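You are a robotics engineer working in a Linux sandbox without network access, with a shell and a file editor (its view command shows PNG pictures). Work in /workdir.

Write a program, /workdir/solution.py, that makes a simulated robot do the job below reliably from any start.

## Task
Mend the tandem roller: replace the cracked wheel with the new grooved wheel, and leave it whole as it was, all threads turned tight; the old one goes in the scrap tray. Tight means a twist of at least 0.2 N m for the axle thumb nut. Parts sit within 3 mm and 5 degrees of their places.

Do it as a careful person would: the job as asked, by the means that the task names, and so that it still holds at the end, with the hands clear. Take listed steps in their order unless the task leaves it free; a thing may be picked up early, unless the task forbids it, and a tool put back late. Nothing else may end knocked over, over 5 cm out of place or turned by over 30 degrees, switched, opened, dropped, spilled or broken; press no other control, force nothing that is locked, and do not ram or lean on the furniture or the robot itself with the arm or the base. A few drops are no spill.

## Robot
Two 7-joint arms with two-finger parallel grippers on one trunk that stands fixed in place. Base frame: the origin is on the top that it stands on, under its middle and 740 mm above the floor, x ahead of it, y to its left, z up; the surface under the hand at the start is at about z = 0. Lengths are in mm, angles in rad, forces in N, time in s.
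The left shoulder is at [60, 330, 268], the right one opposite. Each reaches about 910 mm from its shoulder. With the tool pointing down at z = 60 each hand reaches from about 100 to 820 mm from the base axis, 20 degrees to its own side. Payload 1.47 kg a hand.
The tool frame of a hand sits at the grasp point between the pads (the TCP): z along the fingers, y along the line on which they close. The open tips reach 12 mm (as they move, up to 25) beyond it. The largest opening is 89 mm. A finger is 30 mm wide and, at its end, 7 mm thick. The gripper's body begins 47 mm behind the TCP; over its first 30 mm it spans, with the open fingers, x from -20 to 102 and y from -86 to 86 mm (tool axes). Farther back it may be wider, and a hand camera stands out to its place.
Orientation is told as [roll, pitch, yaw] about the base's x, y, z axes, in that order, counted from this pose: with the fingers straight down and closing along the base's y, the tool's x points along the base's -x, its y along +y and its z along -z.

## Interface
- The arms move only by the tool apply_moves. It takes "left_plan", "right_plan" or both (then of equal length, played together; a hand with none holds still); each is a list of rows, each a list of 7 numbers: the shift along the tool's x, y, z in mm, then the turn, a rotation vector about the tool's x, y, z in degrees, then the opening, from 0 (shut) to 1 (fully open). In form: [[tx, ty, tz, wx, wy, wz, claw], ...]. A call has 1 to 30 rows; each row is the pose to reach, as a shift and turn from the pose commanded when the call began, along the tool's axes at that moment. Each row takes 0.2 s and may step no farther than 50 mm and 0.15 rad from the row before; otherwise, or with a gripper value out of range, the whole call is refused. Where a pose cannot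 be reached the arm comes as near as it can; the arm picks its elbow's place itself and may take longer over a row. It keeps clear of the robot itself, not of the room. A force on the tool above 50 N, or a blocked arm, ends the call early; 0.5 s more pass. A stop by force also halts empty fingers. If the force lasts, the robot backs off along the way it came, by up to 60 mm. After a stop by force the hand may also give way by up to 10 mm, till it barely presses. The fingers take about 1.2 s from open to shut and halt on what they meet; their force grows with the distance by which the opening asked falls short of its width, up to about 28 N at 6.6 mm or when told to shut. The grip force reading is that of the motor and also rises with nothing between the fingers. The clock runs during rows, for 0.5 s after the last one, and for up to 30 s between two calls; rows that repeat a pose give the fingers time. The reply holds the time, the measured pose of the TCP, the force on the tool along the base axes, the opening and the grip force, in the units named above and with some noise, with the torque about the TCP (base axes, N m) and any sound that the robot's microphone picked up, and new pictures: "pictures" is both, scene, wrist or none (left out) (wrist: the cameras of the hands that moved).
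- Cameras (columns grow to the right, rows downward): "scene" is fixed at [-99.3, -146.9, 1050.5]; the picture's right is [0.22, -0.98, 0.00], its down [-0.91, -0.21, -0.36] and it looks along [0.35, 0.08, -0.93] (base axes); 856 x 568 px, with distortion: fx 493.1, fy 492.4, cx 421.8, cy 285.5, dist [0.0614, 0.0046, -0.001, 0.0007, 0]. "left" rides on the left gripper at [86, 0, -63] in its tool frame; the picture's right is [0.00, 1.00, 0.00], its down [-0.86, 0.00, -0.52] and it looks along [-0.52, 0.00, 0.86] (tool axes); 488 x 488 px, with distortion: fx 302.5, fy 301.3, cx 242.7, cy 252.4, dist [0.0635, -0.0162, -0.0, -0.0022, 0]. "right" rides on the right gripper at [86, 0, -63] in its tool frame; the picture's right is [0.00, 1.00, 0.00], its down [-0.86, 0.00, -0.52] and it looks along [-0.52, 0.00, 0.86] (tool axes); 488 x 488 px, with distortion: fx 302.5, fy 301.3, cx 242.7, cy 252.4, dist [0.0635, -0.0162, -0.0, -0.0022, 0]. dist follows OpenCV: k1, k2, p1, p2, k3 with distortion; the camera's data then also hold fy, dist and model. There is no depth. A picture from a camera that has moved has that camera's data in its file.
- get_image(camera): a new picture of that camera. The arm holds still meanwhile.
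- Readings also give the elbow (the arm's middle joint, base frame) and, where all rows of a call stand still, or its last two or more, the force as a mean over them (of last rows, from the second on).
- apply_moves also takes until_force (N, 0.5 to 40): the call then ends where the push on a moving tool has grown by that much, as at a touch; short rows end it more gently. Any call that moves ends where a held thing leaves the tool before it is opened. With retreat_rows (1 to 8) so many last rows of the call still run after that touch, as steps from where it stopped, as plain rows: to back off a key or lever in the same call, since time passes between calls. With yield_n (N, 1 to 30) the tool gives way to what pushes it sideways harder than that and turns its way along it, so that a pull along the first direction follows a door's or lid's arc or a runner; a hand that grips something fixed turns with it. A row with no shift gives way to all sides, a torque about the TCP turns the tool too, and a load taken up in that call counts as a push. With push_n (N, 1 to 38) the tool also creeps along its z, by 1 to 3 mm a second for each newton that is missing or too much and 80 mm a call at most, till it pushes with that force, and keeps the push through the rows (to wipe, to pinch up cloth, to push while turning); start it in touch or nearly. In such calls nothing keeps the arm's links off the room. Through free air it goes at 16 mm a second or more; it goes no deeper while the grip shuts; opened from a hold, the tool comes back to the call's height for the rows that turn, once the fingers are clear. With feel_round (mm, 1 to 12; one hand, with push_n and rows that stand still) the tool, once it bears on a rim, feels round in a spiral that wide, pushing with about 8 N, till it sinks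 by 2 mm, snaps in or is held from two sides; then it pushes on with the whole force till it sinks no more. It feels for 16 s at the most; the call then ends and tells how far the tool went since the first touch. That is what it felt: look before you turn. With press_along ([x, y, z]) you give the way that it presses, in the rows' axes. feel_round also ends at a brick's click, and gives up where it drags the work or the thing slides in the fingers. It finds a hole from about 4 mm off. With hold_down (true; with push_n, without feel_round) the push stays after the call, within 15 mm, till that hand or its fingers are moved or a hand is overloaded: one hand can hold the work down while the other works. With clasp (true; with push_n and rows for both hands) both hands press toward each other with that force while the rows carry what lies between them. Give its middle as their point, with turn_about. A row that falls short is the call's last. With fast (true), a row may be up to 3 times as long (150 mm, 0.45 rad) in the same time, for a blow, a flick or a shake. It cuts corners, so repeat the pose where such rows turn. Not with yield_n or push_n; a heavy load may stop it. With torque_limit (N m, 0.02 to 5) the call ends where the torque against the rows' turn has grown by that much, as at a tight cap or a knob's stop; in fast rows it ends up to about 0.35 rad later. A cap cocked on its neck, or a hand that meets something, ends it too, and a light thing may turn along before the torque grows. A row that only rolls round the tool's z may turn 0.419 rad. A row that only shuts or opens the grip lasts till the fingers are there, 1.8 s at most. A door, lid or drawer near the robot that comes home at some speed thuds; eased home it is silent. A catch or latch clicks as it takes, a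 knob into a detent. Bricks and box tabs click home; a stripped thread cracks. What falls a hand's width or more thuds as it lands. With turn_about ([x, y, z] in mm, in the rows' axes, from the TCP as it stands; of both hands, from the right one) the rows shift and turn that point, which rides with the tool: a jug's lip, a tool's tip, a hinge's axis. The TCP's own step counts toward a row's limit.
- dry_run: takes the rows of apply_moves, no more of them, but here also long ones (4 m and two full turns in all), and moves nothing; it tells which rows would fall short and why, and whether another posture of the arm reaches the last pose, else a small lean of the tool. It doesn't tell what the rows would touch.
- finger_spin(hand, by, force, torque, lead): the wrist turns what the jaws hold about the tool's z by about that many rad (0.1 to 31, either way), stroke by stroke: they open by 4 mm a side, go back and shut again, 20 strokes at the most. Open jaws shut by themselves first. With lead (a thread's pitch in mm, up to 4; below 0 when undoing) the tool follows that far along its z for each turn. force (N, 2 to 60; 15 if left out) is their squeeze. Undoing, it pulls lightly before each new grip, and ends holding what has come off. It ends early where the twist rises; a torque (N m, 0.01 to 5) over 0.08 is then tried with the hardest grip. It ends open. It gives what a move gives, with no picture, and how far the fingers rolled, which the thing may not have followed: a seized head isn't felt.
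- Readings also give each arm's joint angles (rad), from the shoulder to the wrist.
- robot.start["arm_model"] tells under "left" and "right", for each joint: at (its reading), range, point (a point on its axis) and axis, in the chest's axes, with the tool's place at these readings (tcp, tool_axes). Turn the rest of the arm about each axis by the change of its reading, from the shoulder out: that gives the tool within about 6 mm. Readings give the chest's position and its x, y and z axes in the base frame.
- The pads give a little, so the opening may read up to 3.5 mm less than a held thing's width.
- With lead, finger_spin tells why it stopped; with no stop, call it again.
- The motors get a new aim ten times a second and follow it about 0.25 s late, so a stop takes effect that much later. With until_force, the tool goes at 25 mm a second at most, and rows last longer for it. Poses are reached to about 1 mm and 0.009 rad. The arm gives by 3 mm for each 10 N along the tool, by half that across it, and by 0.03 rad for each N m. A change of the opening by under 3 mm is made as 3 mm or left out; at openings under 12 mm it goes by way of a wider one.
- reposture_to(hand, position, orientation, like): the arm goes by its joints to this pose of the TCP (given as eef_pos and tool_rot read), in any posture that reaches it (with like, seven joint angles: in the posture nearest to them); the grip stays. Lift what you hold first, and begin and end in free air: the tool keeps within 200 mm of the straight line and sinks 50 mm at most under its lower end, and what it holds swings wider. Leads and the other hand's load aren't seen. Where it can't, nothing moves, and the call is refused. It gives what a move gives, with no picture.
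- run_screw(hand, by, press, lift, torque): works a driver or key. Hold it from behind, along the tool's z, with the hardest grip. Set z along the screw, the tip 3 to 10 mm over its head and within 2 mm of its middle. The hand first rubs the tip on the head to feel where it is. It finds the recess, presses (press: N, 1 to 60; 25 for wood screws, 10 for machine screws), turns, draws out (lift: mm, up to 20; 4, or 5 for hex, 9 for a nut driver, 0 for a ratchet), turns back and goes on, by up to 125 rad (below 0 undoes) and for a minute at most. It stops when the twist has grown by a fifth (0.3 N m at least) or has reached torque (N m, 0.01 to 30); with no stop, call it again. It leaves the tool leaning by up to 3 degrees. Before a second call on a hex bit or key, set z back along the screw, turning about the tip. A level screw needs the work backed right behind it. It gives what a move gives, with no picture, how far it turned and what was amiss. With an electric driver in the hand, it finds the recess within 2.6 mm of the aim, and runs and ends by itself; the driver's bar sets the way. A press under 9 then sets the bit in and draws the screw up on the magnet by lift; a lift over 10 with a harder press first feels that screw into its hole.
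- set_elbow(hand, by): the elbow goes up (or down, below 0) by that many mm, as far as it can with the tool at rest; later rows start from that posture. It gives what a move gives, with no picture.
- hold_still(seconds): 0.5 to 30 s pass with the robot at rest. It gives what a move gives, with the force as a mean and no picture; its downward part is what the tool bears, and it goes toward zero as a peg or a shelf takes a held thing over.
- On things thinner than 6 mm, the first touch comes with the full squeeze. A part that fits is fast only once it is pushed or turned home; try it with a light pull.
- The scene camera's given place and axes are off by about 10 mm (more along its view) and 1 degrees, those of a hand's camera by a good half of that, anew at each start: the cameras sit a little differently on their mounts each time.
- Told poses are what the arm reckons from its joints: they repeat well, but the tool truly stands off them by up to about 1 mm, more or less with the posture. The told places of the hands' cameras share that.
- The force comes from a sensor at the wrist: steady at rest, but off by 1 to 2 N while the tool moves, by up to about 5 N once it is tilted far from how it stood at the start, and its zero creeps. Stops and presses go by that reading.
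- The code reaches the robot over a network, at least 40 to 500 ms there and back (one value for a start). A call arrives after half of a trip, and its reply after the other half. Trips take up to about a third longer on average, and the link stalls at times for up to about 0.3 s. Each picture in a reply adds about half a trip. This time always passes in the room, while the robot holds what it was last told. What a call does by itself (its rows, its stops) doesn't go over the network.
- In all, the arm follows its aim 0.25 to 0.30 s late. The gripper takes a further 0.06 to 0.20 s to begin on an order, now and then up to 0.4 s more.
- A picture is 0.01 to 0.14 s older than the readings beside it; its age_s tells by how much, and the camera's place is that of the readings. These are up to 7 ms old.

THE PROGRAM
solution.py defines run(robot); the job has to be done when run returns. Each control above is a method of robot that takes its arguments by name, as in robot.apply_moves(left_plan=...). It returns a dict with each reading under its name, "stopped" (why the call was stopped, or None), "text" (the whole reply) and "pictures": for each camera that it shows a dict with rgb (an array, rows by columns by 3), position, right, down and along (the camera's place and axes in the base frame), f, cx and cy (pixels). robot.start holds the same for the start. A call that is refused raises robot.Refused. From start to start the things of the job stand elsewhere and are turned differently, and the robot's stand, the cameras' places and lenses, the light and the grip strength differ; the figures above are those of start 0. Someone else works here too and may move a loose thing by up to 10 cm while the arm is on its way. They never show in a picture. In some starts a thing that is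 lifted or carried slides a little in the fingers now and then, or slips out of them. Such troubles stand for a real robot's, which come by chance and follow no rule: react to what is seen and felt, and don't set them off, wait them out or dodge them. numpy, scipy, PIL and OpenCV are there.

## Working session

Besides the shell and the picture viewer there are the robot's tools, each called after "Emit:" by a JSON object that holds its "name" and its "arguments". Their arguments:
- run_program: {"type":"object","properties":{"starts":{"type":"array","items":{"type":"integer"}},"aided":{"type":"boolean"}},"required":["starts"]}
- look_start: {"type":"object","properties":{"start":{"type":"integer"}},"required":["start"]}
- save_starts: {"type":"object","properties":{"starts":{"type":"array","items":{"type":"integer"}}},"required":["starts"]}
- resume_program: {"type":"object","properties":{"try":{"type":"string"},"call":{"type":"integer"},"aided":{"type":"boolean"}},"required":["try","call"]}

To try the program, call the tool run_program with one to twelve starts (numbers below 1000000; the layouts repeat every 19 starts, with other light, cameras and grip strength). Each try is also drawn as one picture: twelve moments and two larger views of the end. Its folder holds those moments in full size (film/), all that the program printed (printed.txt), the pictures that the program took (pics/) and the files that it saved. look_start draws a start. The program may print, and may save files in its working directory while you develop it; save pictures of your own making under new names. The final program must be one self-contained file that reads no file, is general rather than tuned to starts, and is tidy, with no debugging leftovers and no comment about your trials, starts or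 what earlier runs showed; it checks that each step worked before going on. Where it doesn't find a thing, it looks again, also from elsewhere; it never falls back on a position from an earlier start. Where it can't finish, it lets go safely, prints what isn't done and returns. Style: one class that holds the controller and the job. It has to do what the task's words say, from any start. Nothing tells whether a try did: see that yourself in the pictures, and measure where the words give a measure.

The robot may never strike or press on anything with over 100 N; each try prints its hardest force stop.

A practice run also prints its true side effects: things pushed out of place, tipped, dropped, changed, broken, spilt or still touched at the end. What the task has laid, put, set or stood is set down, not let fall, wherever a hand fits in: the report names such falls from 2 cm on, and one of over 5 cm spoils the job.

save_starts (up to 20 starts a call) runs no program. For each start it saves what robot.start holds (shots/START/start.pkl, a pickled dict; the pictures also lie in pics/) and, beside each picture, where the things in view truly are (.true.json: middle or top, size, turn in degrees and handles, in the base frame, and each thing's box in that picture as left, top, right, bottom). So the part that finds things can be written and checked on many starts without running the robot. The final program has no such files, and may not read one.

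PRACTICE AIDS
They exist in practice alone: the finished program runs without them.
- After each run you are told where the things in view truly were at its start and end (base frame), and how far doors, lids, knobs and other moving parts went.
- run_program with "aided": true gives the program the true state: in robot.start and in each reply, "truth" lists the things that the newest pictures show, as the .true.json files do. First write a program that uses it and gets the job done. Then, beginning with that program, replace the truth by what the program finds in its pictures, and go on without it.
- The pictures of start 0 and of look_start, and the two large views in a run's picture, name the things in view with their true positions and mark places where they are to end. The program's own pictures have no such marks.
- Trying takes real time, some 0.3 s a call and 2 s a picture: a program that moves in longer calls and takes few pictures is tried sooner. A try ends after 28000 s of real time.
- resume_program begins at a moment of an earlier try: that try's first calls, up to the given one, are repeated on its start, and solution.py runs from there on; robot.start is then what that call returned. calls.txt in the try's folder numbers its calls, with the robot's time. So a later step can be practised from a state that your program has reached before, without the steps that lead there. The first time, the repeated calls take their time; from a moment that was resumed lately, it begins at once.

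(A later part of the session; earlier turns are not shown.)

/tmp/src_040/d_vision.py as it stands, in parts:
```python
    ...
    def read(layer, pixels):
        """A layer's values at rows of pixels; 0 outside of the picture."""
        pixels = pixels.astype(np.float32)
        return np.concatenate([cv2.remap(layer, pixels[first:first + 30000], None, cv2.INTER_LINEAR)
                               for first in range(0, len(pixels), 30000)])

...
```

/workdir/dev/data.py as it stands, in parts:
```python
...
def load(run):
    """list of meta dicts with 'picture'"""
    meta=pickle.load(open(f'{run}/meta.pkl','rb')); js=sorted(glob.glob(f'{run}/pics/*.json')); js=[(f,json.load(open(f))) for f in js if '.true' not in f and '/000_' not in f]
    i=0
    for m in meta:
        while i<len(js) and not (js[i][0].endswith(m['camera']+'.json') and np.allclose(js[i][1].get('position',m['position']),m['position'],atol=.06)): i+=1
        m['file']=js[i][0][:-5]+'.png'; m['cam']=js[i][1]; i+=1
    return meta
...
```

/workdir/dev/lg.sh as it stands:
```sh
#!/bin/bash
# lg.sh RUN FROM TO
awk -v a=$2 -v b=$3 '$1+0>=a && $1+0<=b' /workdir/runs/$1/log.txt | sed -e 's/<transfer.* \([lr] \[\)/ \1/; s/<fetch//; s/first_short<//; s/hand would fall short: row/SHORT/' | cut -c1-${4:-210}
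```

```bash
cd /workdir && sed -n 272,500p src/e_job.py
```

```text
            for spare, margin, penalty in ((14, 4.5, 0), (7, 2.5, 14), (5, 1, 30)):
                shifts = np.array([3, -3, 9, -9] + [25, -25, 45, -45] * (shape is COVER))
                goals = turned @ pose(shifts, 0, tip_depth(width) - 5)
                hull = np.vstack([self.hull(width), self.hull(width + spare)])
                rise = self.rise_needed(goals, hull, margin, part)
                for shift, goal, by in zip(shifts, goals, np.maximum(rise + 1.5, 0)):
                    goal = raised(goal, by)
                    held = placed(inv(goal), band)[:, 2].max() + tip_depth(width)
                    tried = sum(np.allclose(goal[:3, :3], miss[:3, :3], atol=0.3)
                                and apart(goal, miss) < 10 for miss in part.misses)
                    if held > 2.5 and width + spare < FULL_OPENING:
                        extra = penalty + 0.3 * abs(shift - 3) + 0.5 * by + 25 * tried
                        options.append((cost + extra, width + spare, [goal]))
        path = self.cheapest(options)
        return path[0] if path else None

    def cheapest(self, options):
        """Of (cost, opening, path), the best path that the arm can take, or None; sets the opening."""
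        failed = []
        for _, opening, path in sorted(options, key=lambda option: option[0]):
            if not any(np.allclose(path[0][:3, :3], other[:3, :3]) for other in failed):
                self.opening[self.hand] = opening
                if self.route(raised(path[0], 60), raised(path[0], 30), *path):
                    self.note('odd', path, opening, _)
                    return path
                failed.append(path[0])
        return None

    def shove(self, part):
        """With shut fingers, push a part that cannot be gripped out toward the open bench."""
        body = placed(part.pose, part.shape.body)
        lanes = product(range(0, 360, 15), [0])
        if part.shape is COVER:
            lanes = product(range(0, 360, 90), (0, -22, 22, -60, 60, -72, 72))
        options = []
        for (side, aside), turn, length in product(lanes, (90, -90, 0, 180), (45, 22)):
            lane = pose(*body.mean(0)[:2], 0, yaw_of(part.pose) + side) @ pose(y=aside)
            along, across, z = placed(inv(lane), body).T
            front, half_width = (11, 15) if turn % 180 else (15, 7)
            along = np.where(np.abs(across) < half_width, along, 99)
            top = z[along < along.min() + 8].max()
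            tips = lane @ pose(along.min() - front + np.linspace(-6, length, 5), yaw=turn)
            path = np.array([self.outward(tip, self.least_lean(tips[0])) @ pose(z=tip_depth(0))
                             for tip in tips])
            rise = max(self.rise_needed(path, self.hull(0), 3, part).max() + 2, top - 10)
            way = lane[:3, 0]
            moved = body + np.multiply.outer((10, length / 2, length), way)[:, None]
            blocked = np.mean(self.depth_in(moved, 0.1, part) > 3)
            hemmed_in = np.mean(self.depth_in(moved[-1] * [1, 1, 0], 18, part) > 0)
            if along.min() < 99 and top - rise > 3 and blocked < 0.15:
                cost = (90 * blocked + 30 * hemmed_in + abs(self.least_lean(pose(*moved[-1].mean(0))))
                        + 6 * sum(way @ earlier > 0.9 for earlier in part.shoves)
                        - min(top - rise, 7) - 0.2 * half_width - 0.1 * length)
                options.append((cost + self.random.uniform(0, 3), 0, raised(path, rise)))
        path, part.place = self.cheapest(options), 'lost'
        if path is not None:
            shift = (path[-1] - path[0])[:3, 3]
            part.shoves.append(shift / norm(shift))
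            self.travel(raised(path[0], 60))
            if not self.feel(path[0], 6, step=3):
                self.feel(path[-1], 7)
                self.feel(pose(*-8 * part.shoves[-1]) @ self.here(), 7)

    def approach(self, part):
        """Hover over a part and see just where it is; give the hand's pose for the grasp."""
        shape = part.shape
        for _ in range(4):
            level = part.place == 'roller' or part.pose[2, 3] == 0
            goal = self.square_grasp(part) if level else None
            if goal is None and part.place != 'roller':
                part.place = 'astray'
                goal = self.odd_grasp(part) if len(part.misses) < 2 else None
                if goal is None:
                    self.shove(part)
                    part.misses = []
            if goal is None:
                raise RuntimeError('the hand cannot get at it')
            self.travel(raised(goal, 60))
            if part.place == 'astray':
                return goal
            view, expected = self.look(), part.pose
            if part.place == 'roller':
                turn = 0.5 if shape is COVER else 0
                seen, match = self.sharpen(view, shape, expected, [1, 1, 0, 0, 0, turn])
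                self.note('on roller', shape.colour, seen, match)
                if match < 0.4 or apart(seen, expected) > 4:
                    return goal
            else:
                seen = self.recognise(view, shape, expected, 130, self.likes_of(part))
                if seen is None:
                    break
            turn = wrap(yaw_of(seen) - yaw_of(expected)) if shape is COVER else 0
            part.pose = pose(*seen[:2, 3], expected[2, 3], yaw_of(expected) + turn)
            if apart(part.pose, expected) < 15 and abs(turn) < 8:
                return part.pose @ inv(expected) @ goal
        part.place = 'lost'
        raise RuntimeError('it is not where it was')

    def close_on(self, part):
        least, most = part.shape.width - 4.5, part.shape.width + 4.5
        if part.place == 'astray':              # it may shift in the fingers, but not flip over
            least, most = max(self.opening[self.hand] - 32, 5), 80
        self.jaws(0)
        self.grip_width = self.reading('width')
        if not least < self.grip_width < most:
            part.place = 'lost'
            raise RuntimeError('the fingers did not close on it')

    def take(self, part):
        """Pick a part up from where it is; a nut on its stud is undone first."""
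        goal = self.approach(part)
        part.misses.append(goal)
        self.settle(raised(goal, 50 if part.place == 'astray' else part.shape.height + 8))
        empty = self.reading('force')[2]
        if self.feel(goal, 6, step=4):
            part.place = 'lost'
            raise RuntimeError('the fingers met something on the way down')
        self.settle(goal)
        if part.shape is NUT and part.place == 'roller':
            self.undo(part)
        else:
            self.close_on(part)
        self.load, self.grip = part, inv(self.here()) @ part.pose
        if part.shape is not COVER:
            self.grip[:3, :3] = pitched(-levelling(self.grip[:3, 2]))[:3, :3]
        self.grip[1, 3] = 0
        if part.shape is COVER and part.place == 'roller':
            self.cover_yaws = np.round([-yaw_of(self.grip) / 180]) * 180
        lowest = placed(part.pose, part.shape.body)[:, 2].min()
        rise = max(STUD_TOP + 8 - lowest, 5) if part.place != 'bench' else 20
        self.sure = part.place != 'astray' or part.pose[2, 3] == 0
        part.place = 'hand'
        self.note('hold', part)
        start = self.here()
        if self.feel(raised(start, rise), 9, step=3) or empty - self.reading('force')[2] > 3.3:
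            self.feel(start, 5)
            self.let_go(part, 'lost')
            raise RuntimeError('it does not lift freely')
        part.misses, part.shoves = [], []

    def let_go(self, part, place, spare=12):
        part.place, self.load = place, None
        self.jaws(min(max(self.grip_width, part.shape.width) + spare, FULL_OPENING))
        self.follow(self.line(raised(self.here(), 45)))

    def held_squarely(self):
        offset = self.grip[:3, 3] + [0, 0, self.load.shape.grasp]
        return self.sure and tilt_of(self.grip) < 2.5 and norm(offset) < 3

    def bench_places(self, part, hands):
        """Free places on the bench that these hands reach, those with a short, clear way first."""
        step, half = 5, 100
        x, y = (np.mgrid[-half:half + 1, -half:half + 1] * step + self.roller[:2, 3, None, None])
        cells = pose(x.ravel(), y.ravel())
        votes = sum(np.max([self.sample(view, 'bench', cells, np.zeros((1, 3))) > 0.5
                            for view in self.overview if view.camera == camera], 0)
                    for camera in ('scene', *HANDS))
        bare = cv2.medianBlur(np.uint8(votes.reshape(x.shape) >= 2), 3)
        room = step * cv2.distanceTransform(np.pad(bare, 1), cv2.DIST_L2, 5)[1:-1, 1:-1]
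        places = self.grid(self.roller, 400, 20)
        if part.shape is COVER:
            places = np.concatenate([places @ pose(yaw=yaw_of(self.roller) + turn) for turn in (0, 90)])
        spots = placed(places, np.outer((-60, 0, 60) if part.shape is COVER else (0,), (1, 0, 0)))
        index = np.rint((spots[..., :2] - self.roller[:2, 3]) / step).astype(int) + half
        good = room[index[..., 0], index[..., 1]].min(1) > 55
        for hand in hands:
            radius = norm(places[:, :2, 3] - self.shoulder[hand], axis=1)
            good &= (radius > REACH[0] + 50) & (radius < REACH[1] - 50)
            good &= places[:, 0, 3] > self.shoulder[hand][0]
        for column in self.columns:
            good &= norm(spots[..., :2] - column, axis=-1).min(1) > 215
        for taken in self.taken:
            good &= apart(places, taken) > 100
        cost = apart(places, self.roller) + 0.3 * apart(places, self.here())
        beside = inv(self.roller) @ places
        along, across = beside[:, :2, 3].T
        cost += np.abs(along - (inv(self.roller) @ part.seat)[0, 3])    # go straight off the roller
        if part.shape is COVER:
            cost += np.abs(along) + 60 * np.abs(beside[:, 1, 0]) + 40 * (across > 0)
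        elif part.shape is NUT:                                         # leave the cover its place
            cost += 200 * ((np.abs(along) < 135) & (np.abs(across) < 195))
        halfway = spots[..., :2] + (self.roller - places)[:, None, :2, 3] / 2
        for other in self.parts:
            if other is not part and other.place == 'bench':
                good &= norm(spots[..., :2] - other.pose[:2, 3], axis=-1).min(1) > 75
                cost += 3 * np.maximum(65 - norm(halfway - other.pose[:2, 3], axis=-1).min(1), 0)
        return places[good][np.argsort(cost[good])]

    def lay(self, part, goal, place, spare=12):
        """Lower the part in the hand until it rests, and let go."""
        self.travel(raised(goal, 45))
        self.feel(raised(goal, 12), 4, step=4)
        rests = self.feel(raised(goal, -10), 4) and self.here()[2, 3] < goal[2, 3] + 11
        if self.sure and not rests:
            self.sure = False
            self.taken.append(goal)
            raise RuntimeError('it does not come to rest where it should')
        rest = self.here() @ self.grip
        part.pose = pose(*rest[:2, 3], TRAY_FLOOR if place == 'tray' else 0, yaw_of(rest))
        self.let_go(part, place if self.sure else 'lost', spare)

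    def park(self, part, for_hand=None):
        """Set the part in the hand down on a free place on the bench, as level as may be."""
        opening = min(part.shape.width + 22, FULL_OPENING)
        level = pitched(np.clip(levelling(self.grip[:3, 2]), *PITCH_RANGE))
        if abs(self.grip[1, 2]) > 0.7:          # held by its faces: lean it, and it settles flat
            level = motion([0, 0, 0, 35 * np.sign(self.grip[1, 2]), 0, 0])
        level = pose(*-(level @ self.grip)[:2, 3]) @ level
        level = raised(level, -placed(level, self.hull(self.grip_width))[:, 2].min())
        yaws = np.arange(0, 360, 180 if part.shape is COVER else 30)
        again = pose(yaw=self.cover_yaws[0] + yaw_of(self.grip) if part.shape is COVER else 0)
        tried = []
        for place in self.bench_places(part, {self.hand, for_hand or self.hand}):
            if len(tried) > 40 or any(apart(place, other) < 35 for other in tried):
                continue
            goals = [goal for goal in place @ pose(yaw=yaws) @ level if self.wrist_is_free(goal)
                     and max(abs(self.roll_at(goal)), abs(self.roll_at(goal @ again))) < 120]
            if goals:
                goals = [goal for goal, depth in zip(goals, self.overlap(goals, opening, 25))
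                         if depth <= 0]
            if goals:
                goals.sort(key=lambda goal: abs(self.roll_at(goal) - self.roll_at(self.here())))
                goal = self.choose([goals[:3]], opening, back=45)
                if goal is not None:
                    return self.lay(part, goal, 'bench')
                tried.append(place)
        raise RuntimeError('there is no free place on the bench')

    def view_tray(self):
```

```bash
cd /workdir && cat dev/drive.py dev/hook.py dev/data.py dev/v14.py dev/v2.py; ls runs | tail -20
```

```text
DROPS = {}
BIAS = 0
COVER_DROPS = 0
OTHER_HAND = True
class Dev(RollerMender):
    def note(s,*a):
        s.robot.log('##',*[_fmt(x) for x in a])
        if a[0]=='TROUBLE':
            s.robot.troubles.append(f'{s.robot.n}:{a[1][:6]}:{a[2][:34]}')
        if a[0]=='FAILED': s.robot.log(_tb.format_exc())
        if a[0]=='gap' and a[1]>2.5: s.robot.troubles.append('p')
        if a[0]=='twist': s.robot.troubles.append('tw%.2f'%a[1])
        if a[0] in('recognise','on roller','grip','hold','spot') and s.robot.start.get('truth'):
            p=a[2][:2,3] if a[0]=='spot' else s.here()[:2,3]; T=[t for t in s.robot.lasttruth if 'centre' in t and t['name'] not in('leaflet','tandem roller carriage') and norm(np.array(t['centre'][:2])-p)<45]
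            s.robot.log('   truth',*[f"{t['name'][:7]}{t['centre']}y{t['yaw']}t{t['tilt']}" for t in T])
    def measure_roller(s):
        if OTHER_HAND:
            s.main_hand=[h for h in HANDS if h!=s.main_hand][0]; s.use(s.main_hand)
        return RollerMender.measure_roller(s)
    def look(s,camera=None):
        v=RollerMender.look(s,camera)
        if s.load: s.robot.meta[-1]['grip']=s.grip.copy()
        return v
    def spot(s,views,part,near,radius):
        s.robot.meta[-1]['spot']=dict(n=len(views),shape=part.shape.colour,near=near.copy(),radius=radius,others=s.likes_of(part),roller=s.roller,tray=s.tray)
        out=RollerMender.spot(s,views,part,near,radius); s.robot.meta[-1]['spot']['out']=out; return out
    def step_with(s,part,deliver,lean):
        if not hasattr(part,'drops'): part.drops=DROPS.get(part.shape.colour,0); s.rng=getattr(s,'rng',None) or np.random.default_rng(int(abs(s.roller[0,3])*1000)+21)
        if s.load is not None and s.hand==s.main_hand and s.held_squarely() and part.drops>0:
            part.drops-=1; r=s.rng; here=s.here()
            at=s.roller@pose(r.uniform(-70,70),r.choice([-22,8,38])+r.uniform(-14,14),60+part.shape.grasp)
            for turn in (0,30,-30,60,-60):
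                goal=pose(*at[:3,3],yaw_of(here)+turn)@pitched(r.uniform(-10,10))
                if s.route(goal): break
            else: return False
            s.travel(goal); s.robot.log('## DROP',part.name,_fmt(inv(s.roller)@goal)); part.pose=s.here()@s.grip; s.load=None; part.place='lost'
            s.jaws(min(part.shape.width+30,88)); s.command('hold_still',seconds=1.0); s.robot.troubles.append('D'); return False
        return RollerMender.step_with(s,part,deliver,lean)
    def transfer(s,part,deliver):
        for k in range(4):
            try: return RollerMender.transfer(s,part,deliver)
            except RuntimeError as e:
                if not DROPS or 'lie level' not in str(e): raise
    def mount_part(s,part):
        if not BIAS: return RollerMender.mount_part(s,part)
        seat=part.seat; a=s.rng.uniform(0,6.3); part.seat=pose(BIAS*np.cos(a),BIAS*np.sin(a))@seat
        try: return RollerMender.mount_part(s,part)
        finally: part.seat=seat
    def let_fall(s,part):
        r=s.rng; here=s.here()
        at=s.roller@pose(r.uniform(-12,12),8+r.choice([-1,1])*r.uniform(3,58),57+part.shape.grasp)
        small=r.random()<0.45
        if small: at=s.roller@pose(r.uniform(-1,1),8+r.uniform(-6,4),57+part.shape.grasp)
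        yaws=sorted([yaw_of(s.roller),yaw_of(s.roller)+180],key=lambda y:abs(s.roll_at(pose(*at[:3,3],y))))
        goal=pose(*at[:3,3],yaws[0]+r.uniform(-8,8)*(0.1 if small else 1))
        if small: goal=pose(*at[:3,3],yaw_of(s.roller)-yaw_of(s.grip))@pose(*-s.grip[:2,3])
        if not s.route(goal): return
        s.travel(goal); s.robot.log('## DROP',part.name,_fmt(inv(s.roller)@goal)); part.pose=s.here()@s.grip; s.load=None; part.place='lost'
        s.jaws(min(part.shape.width+30,88)); s.command('hold_still',seconds=1.0); s.robot.troubles.append('D')
    def remove_cracked_wheel(s):
        if not COVER_DROPS: return RollerMender.remove_cracked_wheel(s)
        for k in range(COVER_DROPS):
            RollerMender.transfer(s,s.cover,s.let_fall); RollerMender.transfer(s,s.cover,s.park)
        raise RuntimeError('TEST OVER')
def run(robot):
    t=Tap(robot); t.troubles=[]; m=Dev(t); t.ctl=m
    m.mend(); print(*t.troubles[:40]); t.done()

# ---- development harness
import pickle as _pickle, time as _time, traceback as _tb
class Tap:
    def __init__(s, robot):
        s._r=robot; s.start=robot.start; s.Refused=robot.Refused; s.n=0; s.f=open('log.txt','w'); s.meta=[]; s.ctl=None; s.truth={}; s.clock=0; s.lasttruth=robot.start.get('truth')
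    def log(s,*a):
        print(s.n,round(s.clock,1),*a,file=s.f,flush=True)
    def where(s):
        import sys
        f=sys._getframe(2); out=[]
        while f:
            if f.f_code.co_name not in ('command','play','call','<genexpr>','<listcomp>','run','<lambda>','wrapped') and f.f_globals is globals(): out.append(f.f_code.co_name)
            f=f.f_back
        return '<'.join(out[:4])
    def __getattr__(s,name):
        def call(**kw):
            w=s.where()
            try: rep=getattr(s._r,name)(**kw)
            except s._r.Refused as e:
                s.log('REFUSED',name,w,str(e)[:300]); raise
            s.n+=1; h=s.ctl.hand if s.ctl else 'left'
            if 'clock' in rep: s.clock=rep['clock']
            if rep.get('truth'): s.lasttruth=rep['truth']
            extra=[l[:330] for l in rep['text'].split('\n') if not l.startswith(('left_','right_','chest','clock','left joints','right joints'))]
            if name=='get_image':
                c=kw['camera']; p=rep['pictures'][c]
                s.meta.append(dict(n=s.n,camera=c,where=w,position=np.array(p['position']),hand=s.ctl.here(),truth=rep.get('truth'),opening=s.ctl.opening[h],load=s.ctl.load.name if s.ctl.load else None,mount={k:v.copy() for k,v in s.ctl.mount.items()}))
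                s.log('pic',c,w)
            elif name=='dry_run': s.log('dry',w,*[e[:200] for e in extra if 'short' in e])
            else:
                s.ctl.state=rep; fr=s.ctl.here(); y,l=yaw_and_lean(fr)
                s.log(name[:6],w,h[0],rep[h+'_eef_pos'],'yaw %.1f lean %.1f'%(y,norm(l)),'F',rep[h+'_force'],'Tz',rep[h+'_ft_torque'][2],'w',rep[h+'_width'],'g',rep[h+'_grasp_force'],'q',np.round(rep[h+'_joint angles'],1).tolist(),*extra)
            return rep
        return call
    def done(s):
        _pickle.dump(s.meta,open('meta.pkl','wb')); s.f.close()
def _fmt(x):
    if isinstance(x,np.ndarray) and x.ndim==3: return _fmt([x[0],x[-1]])
    if isinstance(x,np.ndarray):
        if x.shape==(4,4): return '<%.1f %.1f %.1f y%.1f l%.1f>'%(*x[:3,3],yaw_of(x),norm(yaw_and_lean(x)[1]))
        return str(np.round(x,2).tolist())
    if isinstance(x,(float,np.floating)): return '%.2f'%x
    if isinstance(x,(list,tuple)): return '['+', '.join(_fmt(y) for y in x)+']'
    if isinstance(x,SimpleNamespace): return getattr(x,'name','?')
    return str(x)
import glob,json,pickle,cv2,numpy as np
def load(run):
    """list of meta dicts with 'picture'"""
    meta=pickle.load(open(f'{run}/meta.pkl','rb')); js=sorted(glob.glob(f'{run}/pics/*.json')); js=[(f,json.load(open(f))) for f in js if '.true' not in f and '/000_' not in f]
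    i=0
    for m in meta:
        while i<len(js) and not (js[i][0].endswith(m['camera']+'.json') and np.allclose(js[i][1].get('position',m['position']),m['position'],atol=.06)): i+=1
        m['file']=js[i][0][:-5]+'.png'; m['cam']=js[i][1]; i+=1
    return meta
def picture(m):
    p={k:(np.array(v) if isinstance(v,list) else v) for k,v in m['cam'].items()}; p['rgb']=cv2.imread(m['file'])[:,:,::-1].copy(); return p
# RUN:call:layer ... -> picture beside its colour layer
import sys; sys.path.insert(0,'/workdir/dev')
from v2 import *
A=[]
for a in sys.argv[1:]:
    run,n,layer=a.split(':'); meta=load('runs/'+run); m=new(int(run.split('start')[1]))
    x=[x for x in meta if x['n']>=int(n)][0]; p=picture(x); v=m.view(x['camera'],p); print(a,x['camera'],m.bench_tone)
    L=np.dstack([v.layers['bench'],v.layers['white'],v.layers[layer]])*255
    A.append(np.vstack([p['rgb'][:,:,::-1],L.astype('u1')]))
cv2.imwrite('v/a.png',np.hstack(A))
import sys; sys.path.insert(0,'/workdir/dev'); sys.path.insert(0,'/workdir')
from data import *
from solution import *
from solution import _fmt
import pickle,time
class Off(RollerMender):
    def note(s,*a): print('  ##',*[_fmt(x) for x in a])
def new(s=0):
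    return Off(SimpleNamespace(start=pickle.load(open(f'/workdir/shots/{s%19}/start.pkl','rb'))))
if __name__=='__main__':
  import v1
  for run in sys.argv[1:]:
    s=int(run.split('start')[1]); meta=load(run); m=new(s); t=v1.truth(s); print(run)
    k=[i for i,x in enumerate(meta) if x['camera']=='scene'][1]
    views=[m.view(x['camera'],picture(x)) for x in meta[11:k]]; m.hand=meta[11]['camera']
    m.roller=t['roller']@pose(8,-10,0,3); t0=time.time()
    for sp in (8,1.5,1.5): m.calibrate(views,sp)
    print(v1.err(m.roller,t['roller']),time.time()-t0)
    print([sum(m.outline_match(view, COVER, f @ pose(0, COVER_Y, COVER_Z), 3, 'bench')[0] for view in views) for f in (m.roller,m.roller@pose(yaw=180))])
    for x in meta[k+1:]:
        v=m.view(x['camera'],picture(x))
        if apart(x['hand'],t['wheel'])<30: f=m.recognise(v,NEW_WHEEL,t['wheel']@pose(20,20),130); print('wheel',v1.err(f,t['wheel']))
        else: f=m.recognise(v,TRAY,t['tray']@pose(20,20),130); print('tray',v1.err(f,t['tray']))
038_start325
039_start304
040_start570
040_start571
040_start572
040_start573
040_start574
040_start575
040_start576
040_start579
040_start580
040_start582
040_start584
040_start588
041_start0
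041_start12
041_start19
041_start2
041_start6
041_start9
```

```bash
cd /workdir && for r in 041_start0 041_start12 041_start19; do ls runs/$r/pics | wc -l; ls runs/$r/pics | tail -3; python3 - <<E
import pickle
m=pickle.load(open('runs/$r/meta.pkl','rb')); print(len(m))
E
done; python3 - <<'E'
import re
s=open('/workdir/dev/data.py').read()
s=s.replace("        m['file']=","        if i>=len(js): return meta[:meta.index(m)] if False else meta[:k]\n        m['file']=").replace("for m in meta:","for k,m in enumerate(meta):")
s=s.replace("return meta[:meta.index(m)] if False else meta[:k]","return meta[:k]")
open('/workdir/dev/data.py','w').write(s)
E
cat dev/data.py; grep -n "##" runs/041_start12/log.txt | head -80
```

```text
250
791_left.png
795_left.json
795_left.png
122
244
690_right.png
694_right.json
694_right.png
119
386
990_left.png
998_left.json
998_left.png
190
import glob,json,pickle,cv2,numpy as np
def load(run):
    """list of meta dicts with 'picture'"""
    meta=pickle.load(open(f'{run}/meta.pkl','rb')); js=sorted(glob.glob(f'{run}/pics/*.json')); js=[(f,json.load(open(f))) for f in js if '.true' not in f and '/000_' not in f]
    i=0
    for k,m in enumerate(meta):
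        while i<len(js) and not (js[i][0].endswith(m['camera']+'.json') and np.allclose(js[i][1].get('position',m['position']),m['position'],atol=.06)): i+=1
        if i>=len(js): return meta[:k]
        m['file']=js[i][0][:-5]+'.png'; m['cam']=js[i][1]; i+=1
    return meta
def picture(m):
    p={k:(np.array(v) if isinstance(v,list) else v) for k,v in m['cam'].items()}; p['rgb']=cv2.imread(m['file'])[:,:,::-1].copy(); return p
42:41 44.4 ## leaflet <604.2 121.6 0.0 y19.7 l0.0> 19.30
89:87 81.3 ## calibrate 17 [-2.79, 1.73, 9.51, -0.23, -0.25, 0.75, -2.77, 4.55, -0.24] 0.50
90:87 81.3 ## calibrate 16 [-3.14, 1.85, 8.63, -0.32, -0.13, 0.5, 0.03, 0.04, 0.2] 0.37
91:87 81.3 ## leaflet <604.2 119.7 0.0 y19.2 l0.0> 23.52
96:91 91.3 ## on roller brass <411.0 -66.1 37.0 y0.1 l0.0> 0.97
136:129 172.6 ## hold thumb nut
150:141 186.0 ## on roller brass <489.0 -66.6 37.0 y0.1 l0.0> 0.98
201:190 274.0 ## hold thumb nut
215:202 287.4 ## on roller dark <449.6 -59.1 29.0 y0.4 l0.0> 0.97
221:206 293.2 ## hold cover
235:218 306.9 ## wheels [0.9399999976158142, 0.0] [0.05999999865889549, 1.0]
240:222 309.3 ## on roller orange <410.5 -67.3 20.0 y0.1 l0.0> 0.78
248:228 316.5 ## hold spacer
262:240 330.9 ## on roller brown <410.5 -66.4 6.0 y0.1 l0.0> 0.85
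267:243 335.9 ## hold cracked wheel
274:248 343.0 ## TROUBLE cracked wheel it left the fingers
288:261 355.9 ## spot brown <445.2 -74.0 27.0 y-160.9 l155.3> 1.22 148
290:261 355.9 ## located astray <450.7 -72.1 14.3 y-161.7 l24.7>
296:266 367.5 ## odd [<443.2 -77.4 42.9 y-41.3 l24.7>] 61.92 17.31
303:272 379.3 ## hold cracked wheel
325:292 403.2 ## spot brown <294.9 -45.6 13.2 y-112.2 l179.6> 0.46 32
340:305 416.3 ## spot brown <294.4 -45.5 13.2 y116.7 l179.8> 0.37 16
354:317 428.8 ## spot brown <293.9 -44.9 14.9 y77.0 l175.1> 0.26 4
356:317 428.8 ## TROUBLE cracked wheel it is nowhere to be seen
369:329 441.9 ## spot brown <295.5 -45.6 13.3 y64.1 l179.4> 0.46 31
383:341 453.9 ## spot brown <294.3 -45.4 13.3 y90.0 l179.6> 0.38 16
397:353 466.1 ## spot brown <294.5 -44.0 17.4 y56.2 l168.4> 0.27 4
399:353 466.1 ## TROUBLE cracked wheel it is nowhere to be seen
412:365 479.4 ## spot brown <295.0 -45.6 13.1 y-39.8 l179.9> 0.47 30
427:378 492.4 ## spot brown <287.2 -39.7 13.3 y76.9 l179.5> 0.35 15
441:390 504.8 ## spot brown <294.0 -44.7 15.9 y-154.4 l172.9> 0.27 4
443:390 504.8 ## TROUBLE cracked wheel it is nowhere to be seen
456:402 518.1 ## spot brown <286.0 -50.4 13.4 y2.4 l179.1> 0.44 31
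470:414 530.0 ## spot brown <294.4 -45.6 13.2 y72.8 l179.7> 0.40 16
484:426 542.6 ## spot brown <286.9 -49.2 14.6 y111.2 l175.9> 0.30 4
486:426 542.6 ## TROUBLE cracked wheel it is nowhere to be seen
499:438 555.8 ## spot brown <295.3 -45.2 13.3 y-147.7 l179.4> 0.46 29
513:450 567.7 ## spot brown <294.4 -45.2 13.2 y115.0 l179.8> 0.39 17
527:462 580.2 ## spot brown <294.0 -45.1 14.8 y44.5 l175.9> 0.29 4
529:462 580.2 ## TROUBLE cracked wheel it is nowhere to be seen
542:474 593.4 ## spot brown <295.5 -45.2 13.4 y104.6 l179.4> 0.47 32
556:486 605.2 ## spot brown <294.4 -45.6 13.3 y82.7 l179.3> 0.39 16
570:498 617.8 ## spot brown <286.9 -49.6 14.0 y133.2 l177.7> 0.29 4
572:498 617.8 ## TROUBLE cracked wheel it is nowhere to be seen
585:510 630.9 ## spot brown <295.2 -45.6 13.2 y-158.6 l179.8> 0.48 31
599:522 642.8 ## spot brown <287.6 -40.0 13.2 y-119.6 l179.7> 0.36 17
613:534 655.1 ## spot brown <293.6 -45.1 13.8 y10.0 l178.0> 0.27 4
615:534 655.1 ## TROUBLE cracked wheel it is nowhere to be seen
628:546 668.4 ## spot brown <295.3 -45.5 13.2 y70.4 l179.9> 0.46 30
642:558 680.5 ## spot brown <286.6 -49.3 13.3 y-82.0 l179.8> 0.37 17
656:570 692.6 ## spot brown <286.8 -49.2 14.2 y103.9 l177.1> 0.29 4
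658:570 692.6 ## TROUBLE cracked wheel it is nowhere to be seen
671:582 705.6 ## spot brown <295.2 -45.6 13.2 y-153.6 l179.8> 0.47 32
685:594 717.4 ## spot brown <294.2 -45.5 13.2 y-168.8 l179.8> 0.39 17
699:606 729.7 ## spot brown <294.2 -44.4 16.1 y51.2 l171.8> 0.27 4
701:606 729.7 ## TROUBLE cracked wheel it is nowhere to be seen
714:618 742.7 ## spot brown <295.4 -45.2 13.3 y145.8 l179.4> 0.47 31
728:630 754.5 ## spot brown <294.4 -45.7 13.1 y18.9 l180.0> 0.39 18
742:642 767.1 ## spot brown <294.4 -44.6 16.1 y47.7 l171.7> 0.26 4
744:642 767.1 ## TROUBLE cracked wheel it is nowhere to be seen
745:642 767.1 ## FAILED the cracked wheel: it is nowhere to be seen
```

```bash
cd /workdir && python3 dev/v14.py 041_start12:284:brown 041_start12:288:brown 041_start12:220:brown 041_start0:316:brown
```

```text
041_start12:284:brown right {'right': array([-0.23155546,  0.01554966,  5.035466  ], dtype=float32)}
041_start12:288:brown right {'right': array([-0.2257905 ,  0.01524496,  5.089573  ], dtype=float32)}
041_start12:220:brown left {'left': array([-0.2604599,  0.0343852,  4.9455433], dtype=float32)}
041_start0:316:brown left {'left': array([-0.305238  ,  0.11020803,  4.8127575 ], dtype=float32)}
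```

View /workdir/v/a.png

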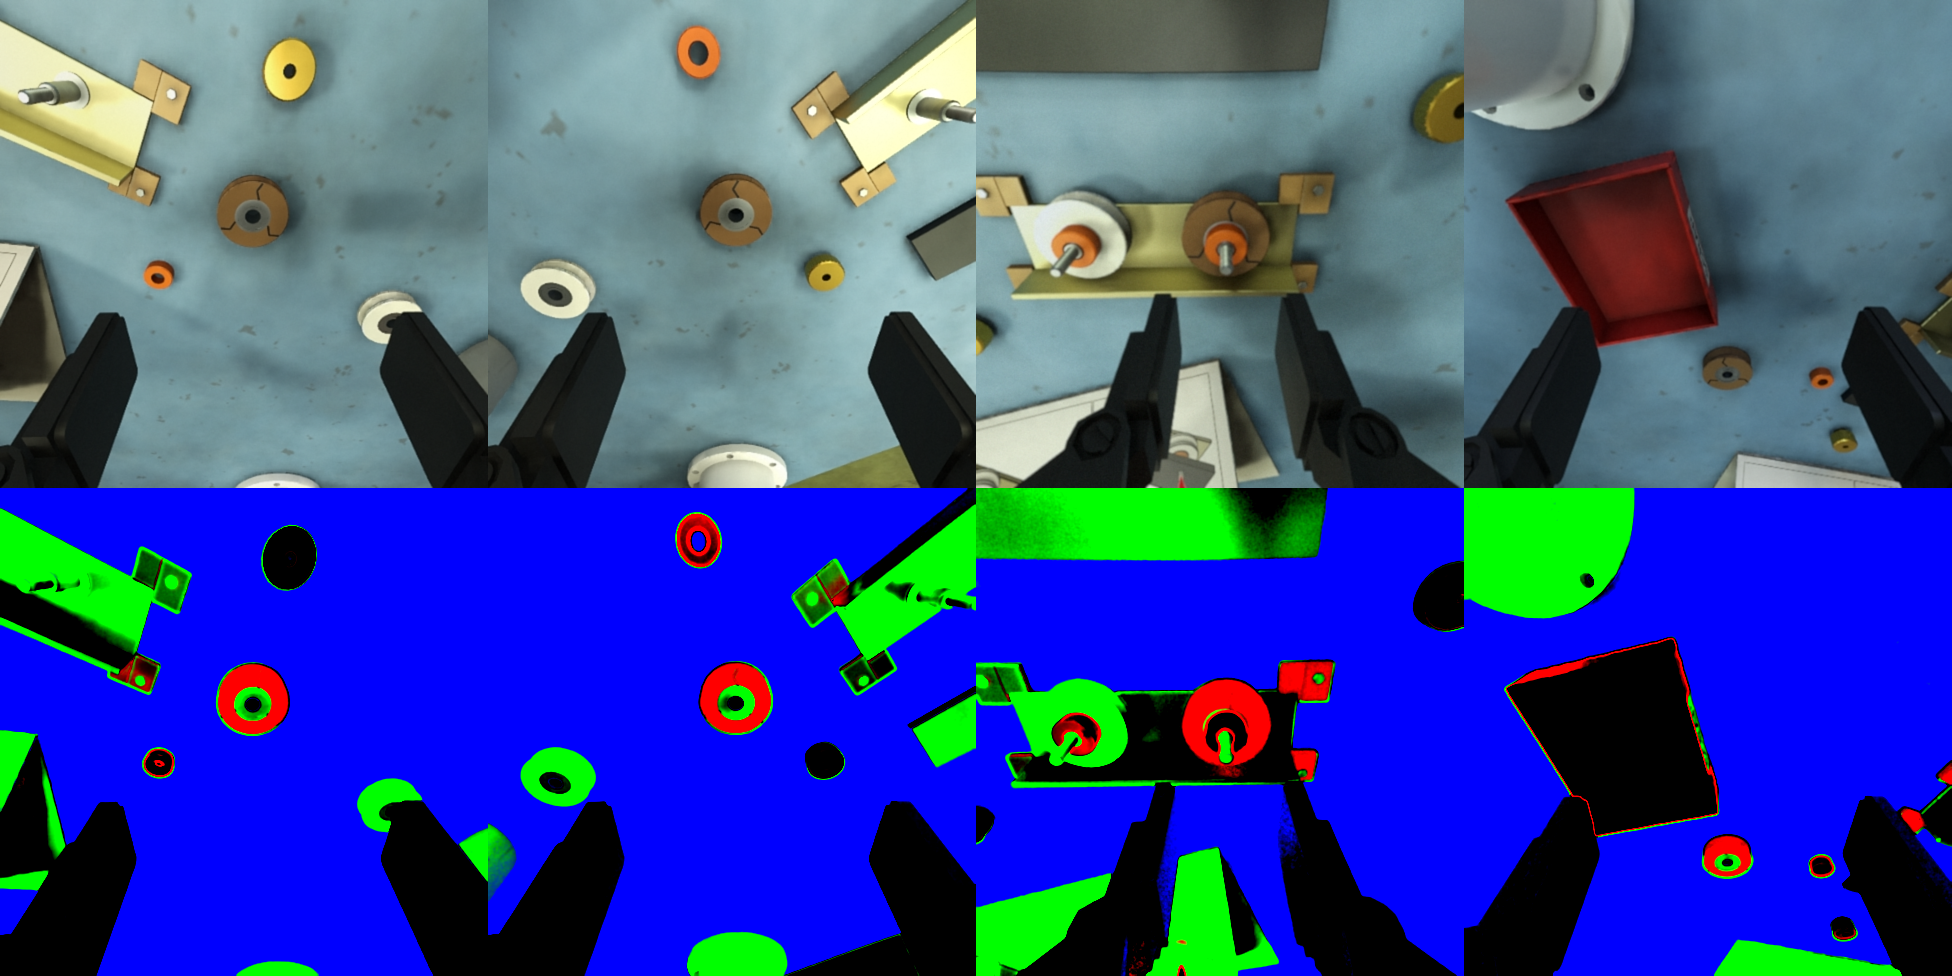

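```bash
cd /workdir && dev/lg.sh 041_start12 270 293 170; dev/lg.sh 041_start0 285 322 170
```

```text
270 376.4 apply_ feel<take<step_with<step_with r [443.3, -78.2, 43.1] yaw -41.5 lean 24.6 F [-0.4, 0.8, 0.4] Tz -0.06 w 62.0 g 0.0 q [0.3, 0.2, 0.2, 2.5, -1.4, 0.1, 2.5]
271 377.4 apply_ follow<settle<take<step_with r [443.4, -77.4, 42.8] yaw -41.5 lean 24.6 F [-0.2, 1.2, 0.3] Tz -0.08 w 62.0 g 0.1 q [0.3, 0.2, 0.2, 2.5, -1.4, 0.1, 2.5]
272 379.3 apply_ jaws<close_on<take<step_with r [443.1, -77.5, 42.7] yaw -41.3 lean 24.8 F [0.0, 1.1, 0.6] Tz -0.07 w 47.5 g 27.2 q [0.3, 0.2, 0.2, 2.5, -1.4, 0.1, 2.5]
272 379.3 ## hold cracked wheel
272 379.3    truth cracked[448.0, -71.0, 20.0]y12.0t24
273 383.5 apply_ feel<take<step_with<step_with r [443.0, -77.6, 95.6] yaw -41.3 lean 24.8 F [-0.1, 1.1, -0.2] Tz -0.08 w 47.5 g 27.9 q [0.2, 0.0, 0.4, 2.6, -0.8, 0.1, 2.0
274 383.5 dry route<choose<park
275 383.5 dry route<travel<lay
276 386.1 apply_ follow<travel<lay<park r [292.7, -47.6, 74.0] yaw -30.0 lean 0.3 F [-0.1, -0.2, -0.9] Tz 0.0 w 47.5 g 27.5 q [0.3, -0.1, 0.5, 2.6, 0.1, 0.6, 1.4]
277 388.5 apply_ feel<lay<park<step_with r [293.4, -48.1, 41.4] yaw -30.0 lean 0.5 F [-0.1, -0.1, -0.9] Tz 0.0 w 47.5 g 27.2 q [0.3, 0.1, 0.5, 2.6, -0.1, 0.5, 1.5]
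278 390.4 apply_ feel<lay<park<step_with r [293.9, -47.9, 31.3] yaw -30.1 lean 0.1 F [-0.1, -0.3, 0.2] Tz -0.01 w 47.5 g 27.0 q [0.3, 0.1, 0.5, 2.6, -0.1, 0.4, 1.5] stopp
279 391.6 apply_ jaws<let_go<lay<park r [293.9, -47.9, 31.3] yaw -30.1 lean 0.1 F [-0.1, -0.1, -0.2] Tz -0.01 w 59.6 g 0.1 q [0.3, 0.1, 0.5, 2.6, -0.1, 0.4, 1.5]
280 392.8 apply_ follow<let_go<lay<park r [293.1, -47.8, 76.2] yaw -30.1 lean 0.3 F [-0.1, -0.1, -0.5] Tz 0.0 w 59.6 g 0.1 q [0.3, -0.1, 0.5, 2.6, 0.1, 0.6, 1.4]
281 392.8 dry route<choose<views_round
282 392.8 dry route<travel<views_round
283 394.7 apply_ follow<travel<views_round<locate r [290.4, -46.0, 135.2] yaw -63.7 lean 0.4 F [0.0, 0.0, -0.3] Tz -0.01 w 88.9 g 0.0 q [0.3, -0.3, 0.6, 2.6, 0.2, 0.8, 1.
284 394.7 pic right look<look<views_round<locate
285 394.7 dry route<choose<views_round
286 394.7 dry route<travel<views_round
287 399.0 apply_ follow<travel<views_round<locate r [290.2, -45.9, 134.7] yaw 50.7 lean 0.3 F [0.2, 0.0, -0.6] Tz -0.01 w 88.9 g 0.0 q [0.6, -0.2, 0.3, 2.6, 0.1, 0.8, -0.
288 399.0 pic right look<look<views_round<locate
289 399.0 dry route<choose<views_round
290 399.0 dry route<travel<views_round
291 403.2 apply_ follow<travel<views_round<locate r [290.7, -45.5, 135.2] yaw 166.1 lean 0.1 F [0.1, 0.0, -0.5] Tz 0.0 w 88.9 g 0.2 q [0.8, -0.2, 0.1, 2.6, 0.0, 0.8, -2.0
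292 403.2 pic right look<look<views_round<locate
292 403.2 ## spot brown <294.9 -45.6 13.2 y-112.2 l179.6> 0.46 32
292 403.2    truth cracked[289.0, -45.0, 7.0]y23.0t0
293 403.2 dry route<choose<views_round
285 402.2 repost take_posture<use<step_with<step_with l [471.7, 330.3, 508.9] yaw -0.2 lean 0.2 F [0.2, 0.2, 0.1] Tz 0.0 w 88.9 g 0.1 q [0.2, -0.0, -0.1, 1.2, -0.0, 1.9, 
286 402.2 dry route<choose<square_grasp
287 402.2 dry route<travel<approach
288 408.1 apply_ follow<travel<approach<take l [147.3, -110.0, 83.4] yaw -18.7 lean 0.1 F [0.0, 0.0, 0.2] Tz 0.0 w 76.0 g 0.1 q [0.8, 0.2, 0.6, 2.3, -0.2, 0.7, 1.2]
289 409.2 apply_ follow<settle<take<step_with l [145.2, -109.5, 74.3] yaw -19.2 lean 0.1 F [0.2, 0.0, 0.3] Tz 0.0 w 76.0 g 0.1 q [0.8, 0.2, 0.6, 2.3, -0.2, 0.7, 1.2]
290 412.4 apply_ feel<take<step_with<step_with l [145.7, -110.5, 24.7] yaw -19.2 lean 0.1 F [-0.2, 0.1, 0.3] Tz 0.01 w 76.0 g 0.1 q [0.9, 0.4, 0.5, 2.3, -0.3, 0.5, 1.3]
291 413.4 apply_ follow<settle<take<step_with l [145.3, -109.1, 24.1] yaw -19.2 lean 0.1 F [-0.3, 0.1, 0.5] Tz 0.0 w 76.0 g 0.1 q [0.9, 0.3, 0.5, 2.3, -0.3, 0.5, 1.3]
292 414.5 apply_ follow<settle<take<step_with l [144.2, -109.5, 24.1] yaw -19.2 lean 0.1 F [-0.2, 0.3, 0.3] Tz 0.0 w 76.0 g 0.1 q [0.9, 0.3, 0.5, 2.3, -0.3, 0.5, 1.3]
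293 415.5 apply_ follow<settle<take<step_with l [145.2, -109.6, 24.2] yaw -18.7 lean 0.3 F [-0.2, -0.1, 0.0] Tz 0.0 w 76.0 g 0.1 q [0.9, 0.3, 0.5, 2.3, -0.3, 0.5, 1.3]
294 421.2 apply_ jaws<close_on<take<step_with l [144.9, -109.9, 26.8] yaw -18.7 lean 0.5 F [-0.3, -0.4, 4.9] Tz -0.01 w 49.3 g 27.8 q [0.9, 0.3, 0.5, 2.3, -0.3, 0.5, 1.3]
294 421.2 ## hold cracked wheel
294 421.2    truth cracked[142.0, -108.0, 7.0]y-34.0t0
295 425.6 apply_ feel<take<step_with<step_with l [144.9, -110.2, 81.0] yaw -18.7 lean 0.3 F [0.0, -0.2, -1.2] Tz 0.0 w 49.3 g 27.8 q [0.8, 0.2, 0.6, 2.3, -0.2, 0.7, 1.2]
296 425.6 dry route<choose<view_tray
297 425.6 dry route<travel<view_tray
298 428.6 apply_ follow<travel<view_tray<scrap l [124.0, -191.2, 128.2] yaw 51.7 lean 0.3 F [0.0, -0.3, 0.1] Tz 0.0 w 0.0 g 20.9 q [1.1, 0.3, 0.4, 2.0, -0.2, 0.9, 2.5]
298 428.6 ## TROUBLE cracked wheel it left the fingers
299 429.8 apply_ jaws<back_off l [124.0, -191.2, 128.2] yaw 51.7 lean 0.3 F [0.0, 0.1, 0.3] Tz 0.0 w 11.9 g 0.0 q [1.1, 0.3, 0.4, 2.0, -0.2, 0.9, 2.5]
300 429.8 dry route<choose<views_round
301 429.8 dry route<travel<views_round
302 431.4 apply_ follow<travel<views_round<locate l [123.5, -191.9, 135.2] yaw 32.0 lean 0.2 F [-0.3, -0.3, 0.2] Tz 0.0 w 88.9 g 0.0 q [1.0, 0.3, 0.5, 2.0, -0.2, 0.9, 2.1
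303 431.4 pic left look<look<views_round<locate
304 431.4 dry route<choose<views_round left SHORT 7, 8, 9, 10, 11, 12, 13, 14, 15, 16, 17, 18 (row 7: the arm would meet the other arm; short by 0.0 mm and 0.122 rad; ano
305 431.4 dry route<choose<views_round
306 431.4 dry route<travel<views_round left SHORT 7, 8, 9, 10, 11, 12, 13, 14, 15, 16 (row 7: the arm would meet the other arm; short by 0.0 mm and 0.122 rad; another pos
307 431.4 dry route<travel<views_round
308 438.5 apply_ follow<travel<views_round<locate l [151.3, -196.2, 135.1] yaw -80.1 lean 0.4 F [0.0, 0.1, 0.3] Tz 0.0 w 88.9 g 0.0 q [0.7, 0.4, 0.8, 1.9, -0.4, 1.0, 0.3]
309 439.5 apply_ follow<travel<views_round<locate l [123.8, -191.4, 135.3] yaw -83.0 lean 0.4 F [-0.1, -0.3, 0.4] Tz 0.0 w 88.9 g 0.1 q [0.7, 0.4, 0.8, 1.9, -0.4, 0.9, 0.
310 440.6 set_el travel<views_round<locate<step_with l [124.2, -191.5, 135.5] yaw -82.9 lean 0.4 F [-0.2, -0.1, 0.4] Tz 0.0 w 88.9 g 0.1 q [0.8, 0.4, 0.7, 1.9, -0.3, 0.9,
311 440.6 pic left look<look<views_round<locate
312 440.6 dry route<choose<views_round left SHORT 2, 3, 4, 5, 6, 7, 8, 9, 10, 11, 12, 13, 14, 15, 16, 17, 18 (row 2: the arm would meet the other arm; short by 0.0 mm and
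313 440.6 dry route<choose<views_round left SHORT 15, 16, 17 (row 15: the arm would meet the other arm; short by 6.0 mm and 0.017 rad; no clear posture reaches the last p
314 440.6 dry route<choose<views_round left SHORT 2, 3, 4, 5, 6, 7, 8, 9, 10, 11, 12, 13 (row 2: the arm would meet the other arm; short by 0.0 mm and 0.122 rad; another 
315 440.6 dry route<choose<views_round
316 440.6 dry route<travel<views_round left SHORT 2, 3, 4, 5, 6, 7, 8, 9, 10, 11 (row 2: the arm would meet the other arm; short by 0.0 mm and 0.122 rad; another posture 
317 440.6 dry route<travel<views_round
318 447.1 apply_ follow<travel<views_round<locate l [123.7, -191.3, 134.3] yaw -158.0 lean 0.4 F [-0.5, 0.0, 0.4] Tz 0.0 w 88.9 g 0.2 q [0.6, 0.4, 0.9, 1.9, -0.4, 1.0, -1
319 448.1 set_el travel<views_round<locate<step_with l [124.1, -191.7, 135.2] yaw -157.9 lean 0.3 F [0.0, 0.0, 0.3] Tz 0.0 w 88.9 g 0.0 q [0.8, 0.4, 0.7, 1.9, -0.3, 0.9, 
320 448.1 pic left look<look<views_round<locate
320 448.1 ## spot brown <266.2 -113.3 13.7 y41.9 l178.4> 0.20 4
320 448.1    truth cracked[275.0, -114.0, 7.0]y-175.0t0
321 448.1 dry route<choose<views_round left SHORT 4, 5, 6, 7, 8 (row 4: the arm would meet the other arm; short by 16.0 mm and 0.087 rad; another posture of the arm reach
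322 448.1 dry route<choose<views_round
```

```bash
cd /workdir && grep "##" runs/041_start19/log.txt | sed -n 10,50p | cut -c1-160; python3 dev/v14.py 041_start19:301:red 041_start19:337:red
```

```text
207 311.8 ## hold cover
219 326.8 ## wheels [0.9599999785423279, 0.0] [0.0, 0.9700000286102295]
223 329.4 ## on roller orange <135.8 138.6 20.0 y-90.0 l0.0> 0.69
227 335.4 ## hold spacer
239 353.8 ## on roller brown <136.0 138.7 6.0 y-90.0 l0.0> 0.55
249 367.0 ## hold cracked wheel
254 374.6 ## recognise red <120.4 -200.8 0.0 y90.0 l0.0> 0.71
260 381.1 ## TROUBLE cracked wheel it does not come to rest where it should
280 404.6 ## spot brown <335.1 -19.3 13.6 y-84.0 l178.8> 1.76 52
280 404.6 ## located astray <335.3 -19.5 0.0 y-0.3 l0.0>
297 436.7 ## hold cracked wheel
302 445.1 ## recognise red <120.0 -202.6 0.0 y90.6 l0.0> 0.44
331 467.2 ## recognise red <121.9 -200.9 0.0 y90.7 l0.0> 0.70
338 479.5 ## recognise red <119.8 -203.4 0.0 y90.4 l0.0> 0.42
366 500.4 ## recognise red <122.6 -201.1 0.0 y91.1 l0.0> 0.64
373 512.7 ## recognise red <120.1 -203.4 0.0 y90.5 l0.0> 0.42
401 533.9 ## recognise red <122.6 -201.2 0.0 y90.8 l0.0> 0.66
408 546.2 ## recognise red <119.9 -203.5 0.0 y90.4 l0.0> 0.43
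436 567.2 ## recognise red <122.8 -201.1 0.0 y90.6 l0.0> 0.62
436 567.2 ## TROUBLE cracked wheel the tray is not found at rest
443 579.5 ## recognise red <120.1 -202.6 0.0 y90.8 l0.0> 0.45
471 600.6 ## recognise red <122.8 -201.3 0.0 y90.4 l0.0> 0.62
478 612.8 ## recognise red <120.1 -202.2 -0.0 y90.8 l0.0> 0.44
506 633.7 ## recognise red <123.0 -201.3 0.0 y90.8 l0.0> 0.62
513 646.0 ## recognise red <120.0 -202.6 0.0 y90.7 l0.0> 0.45
541 666.8 ## recognise red <122.7 -201.5 0.0 y90.8 l0.0> 0.62
548 679.1 ## recognise red <120.1 -203.2 0.0 y90.5 l0.0> 0.45
576 700.0 ## recognise red <122.6 -201.3 -0.0 y90.9 l0.0> 0.64
576 700.0 ## TROUBLE cracked wheel the tray is not found at rest
584 713.3 ## recognise red <119.9 -203.1 0.0 y90.5 l0.0> 0.45
612 734.5 ## recognise red <122.9 -201.4 0.0 y90.9 l0.0> 0.64
619 746.8 ## recognise red <119.9 -203.3 0.0 y90.5 l0.0> 0.45
647 767.8 ## recognise red <122.5 -201.3 0.0 y90.6 l0.0> 0.66
655 781.2 ## recognise red <119.8 -203.1 0.0 y90.5 l0.0> 0.45
683 802.2 ## recognise red <122.6 -201.6 0.0 y90.8 l0.0> 0.68
691 815.7 ## recognise red <119.8 -203.2 0.0 y90.4 l0.0> 0.44
719 836.8 ## recognise red <122.9 -201.4 0.0 y90.6 l0.0> 0.58
719 836.8 ## TROUBLE cracked wheel the tray is not found at rest
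726 849.1 ## recognise red <120.0 -203.2 0.0 y90.4 l0.0> 0.45
754 870.0 ## recognise red <122.4 -201.0 0.0 y90.9 l0.0> 0.65
762 883.6 ## recognise red <120.0 -203.2 0.0 y90.3 l0.0> 0.44
041_start19:301:red left {'left': array([-0.22704625,  0.02804899,  4.95226   ], dtype=float32)}
041_start19:337:red left {'left': array([-0.23093557,  0.02885723,  4.857917  ], dtype=float32)}
```

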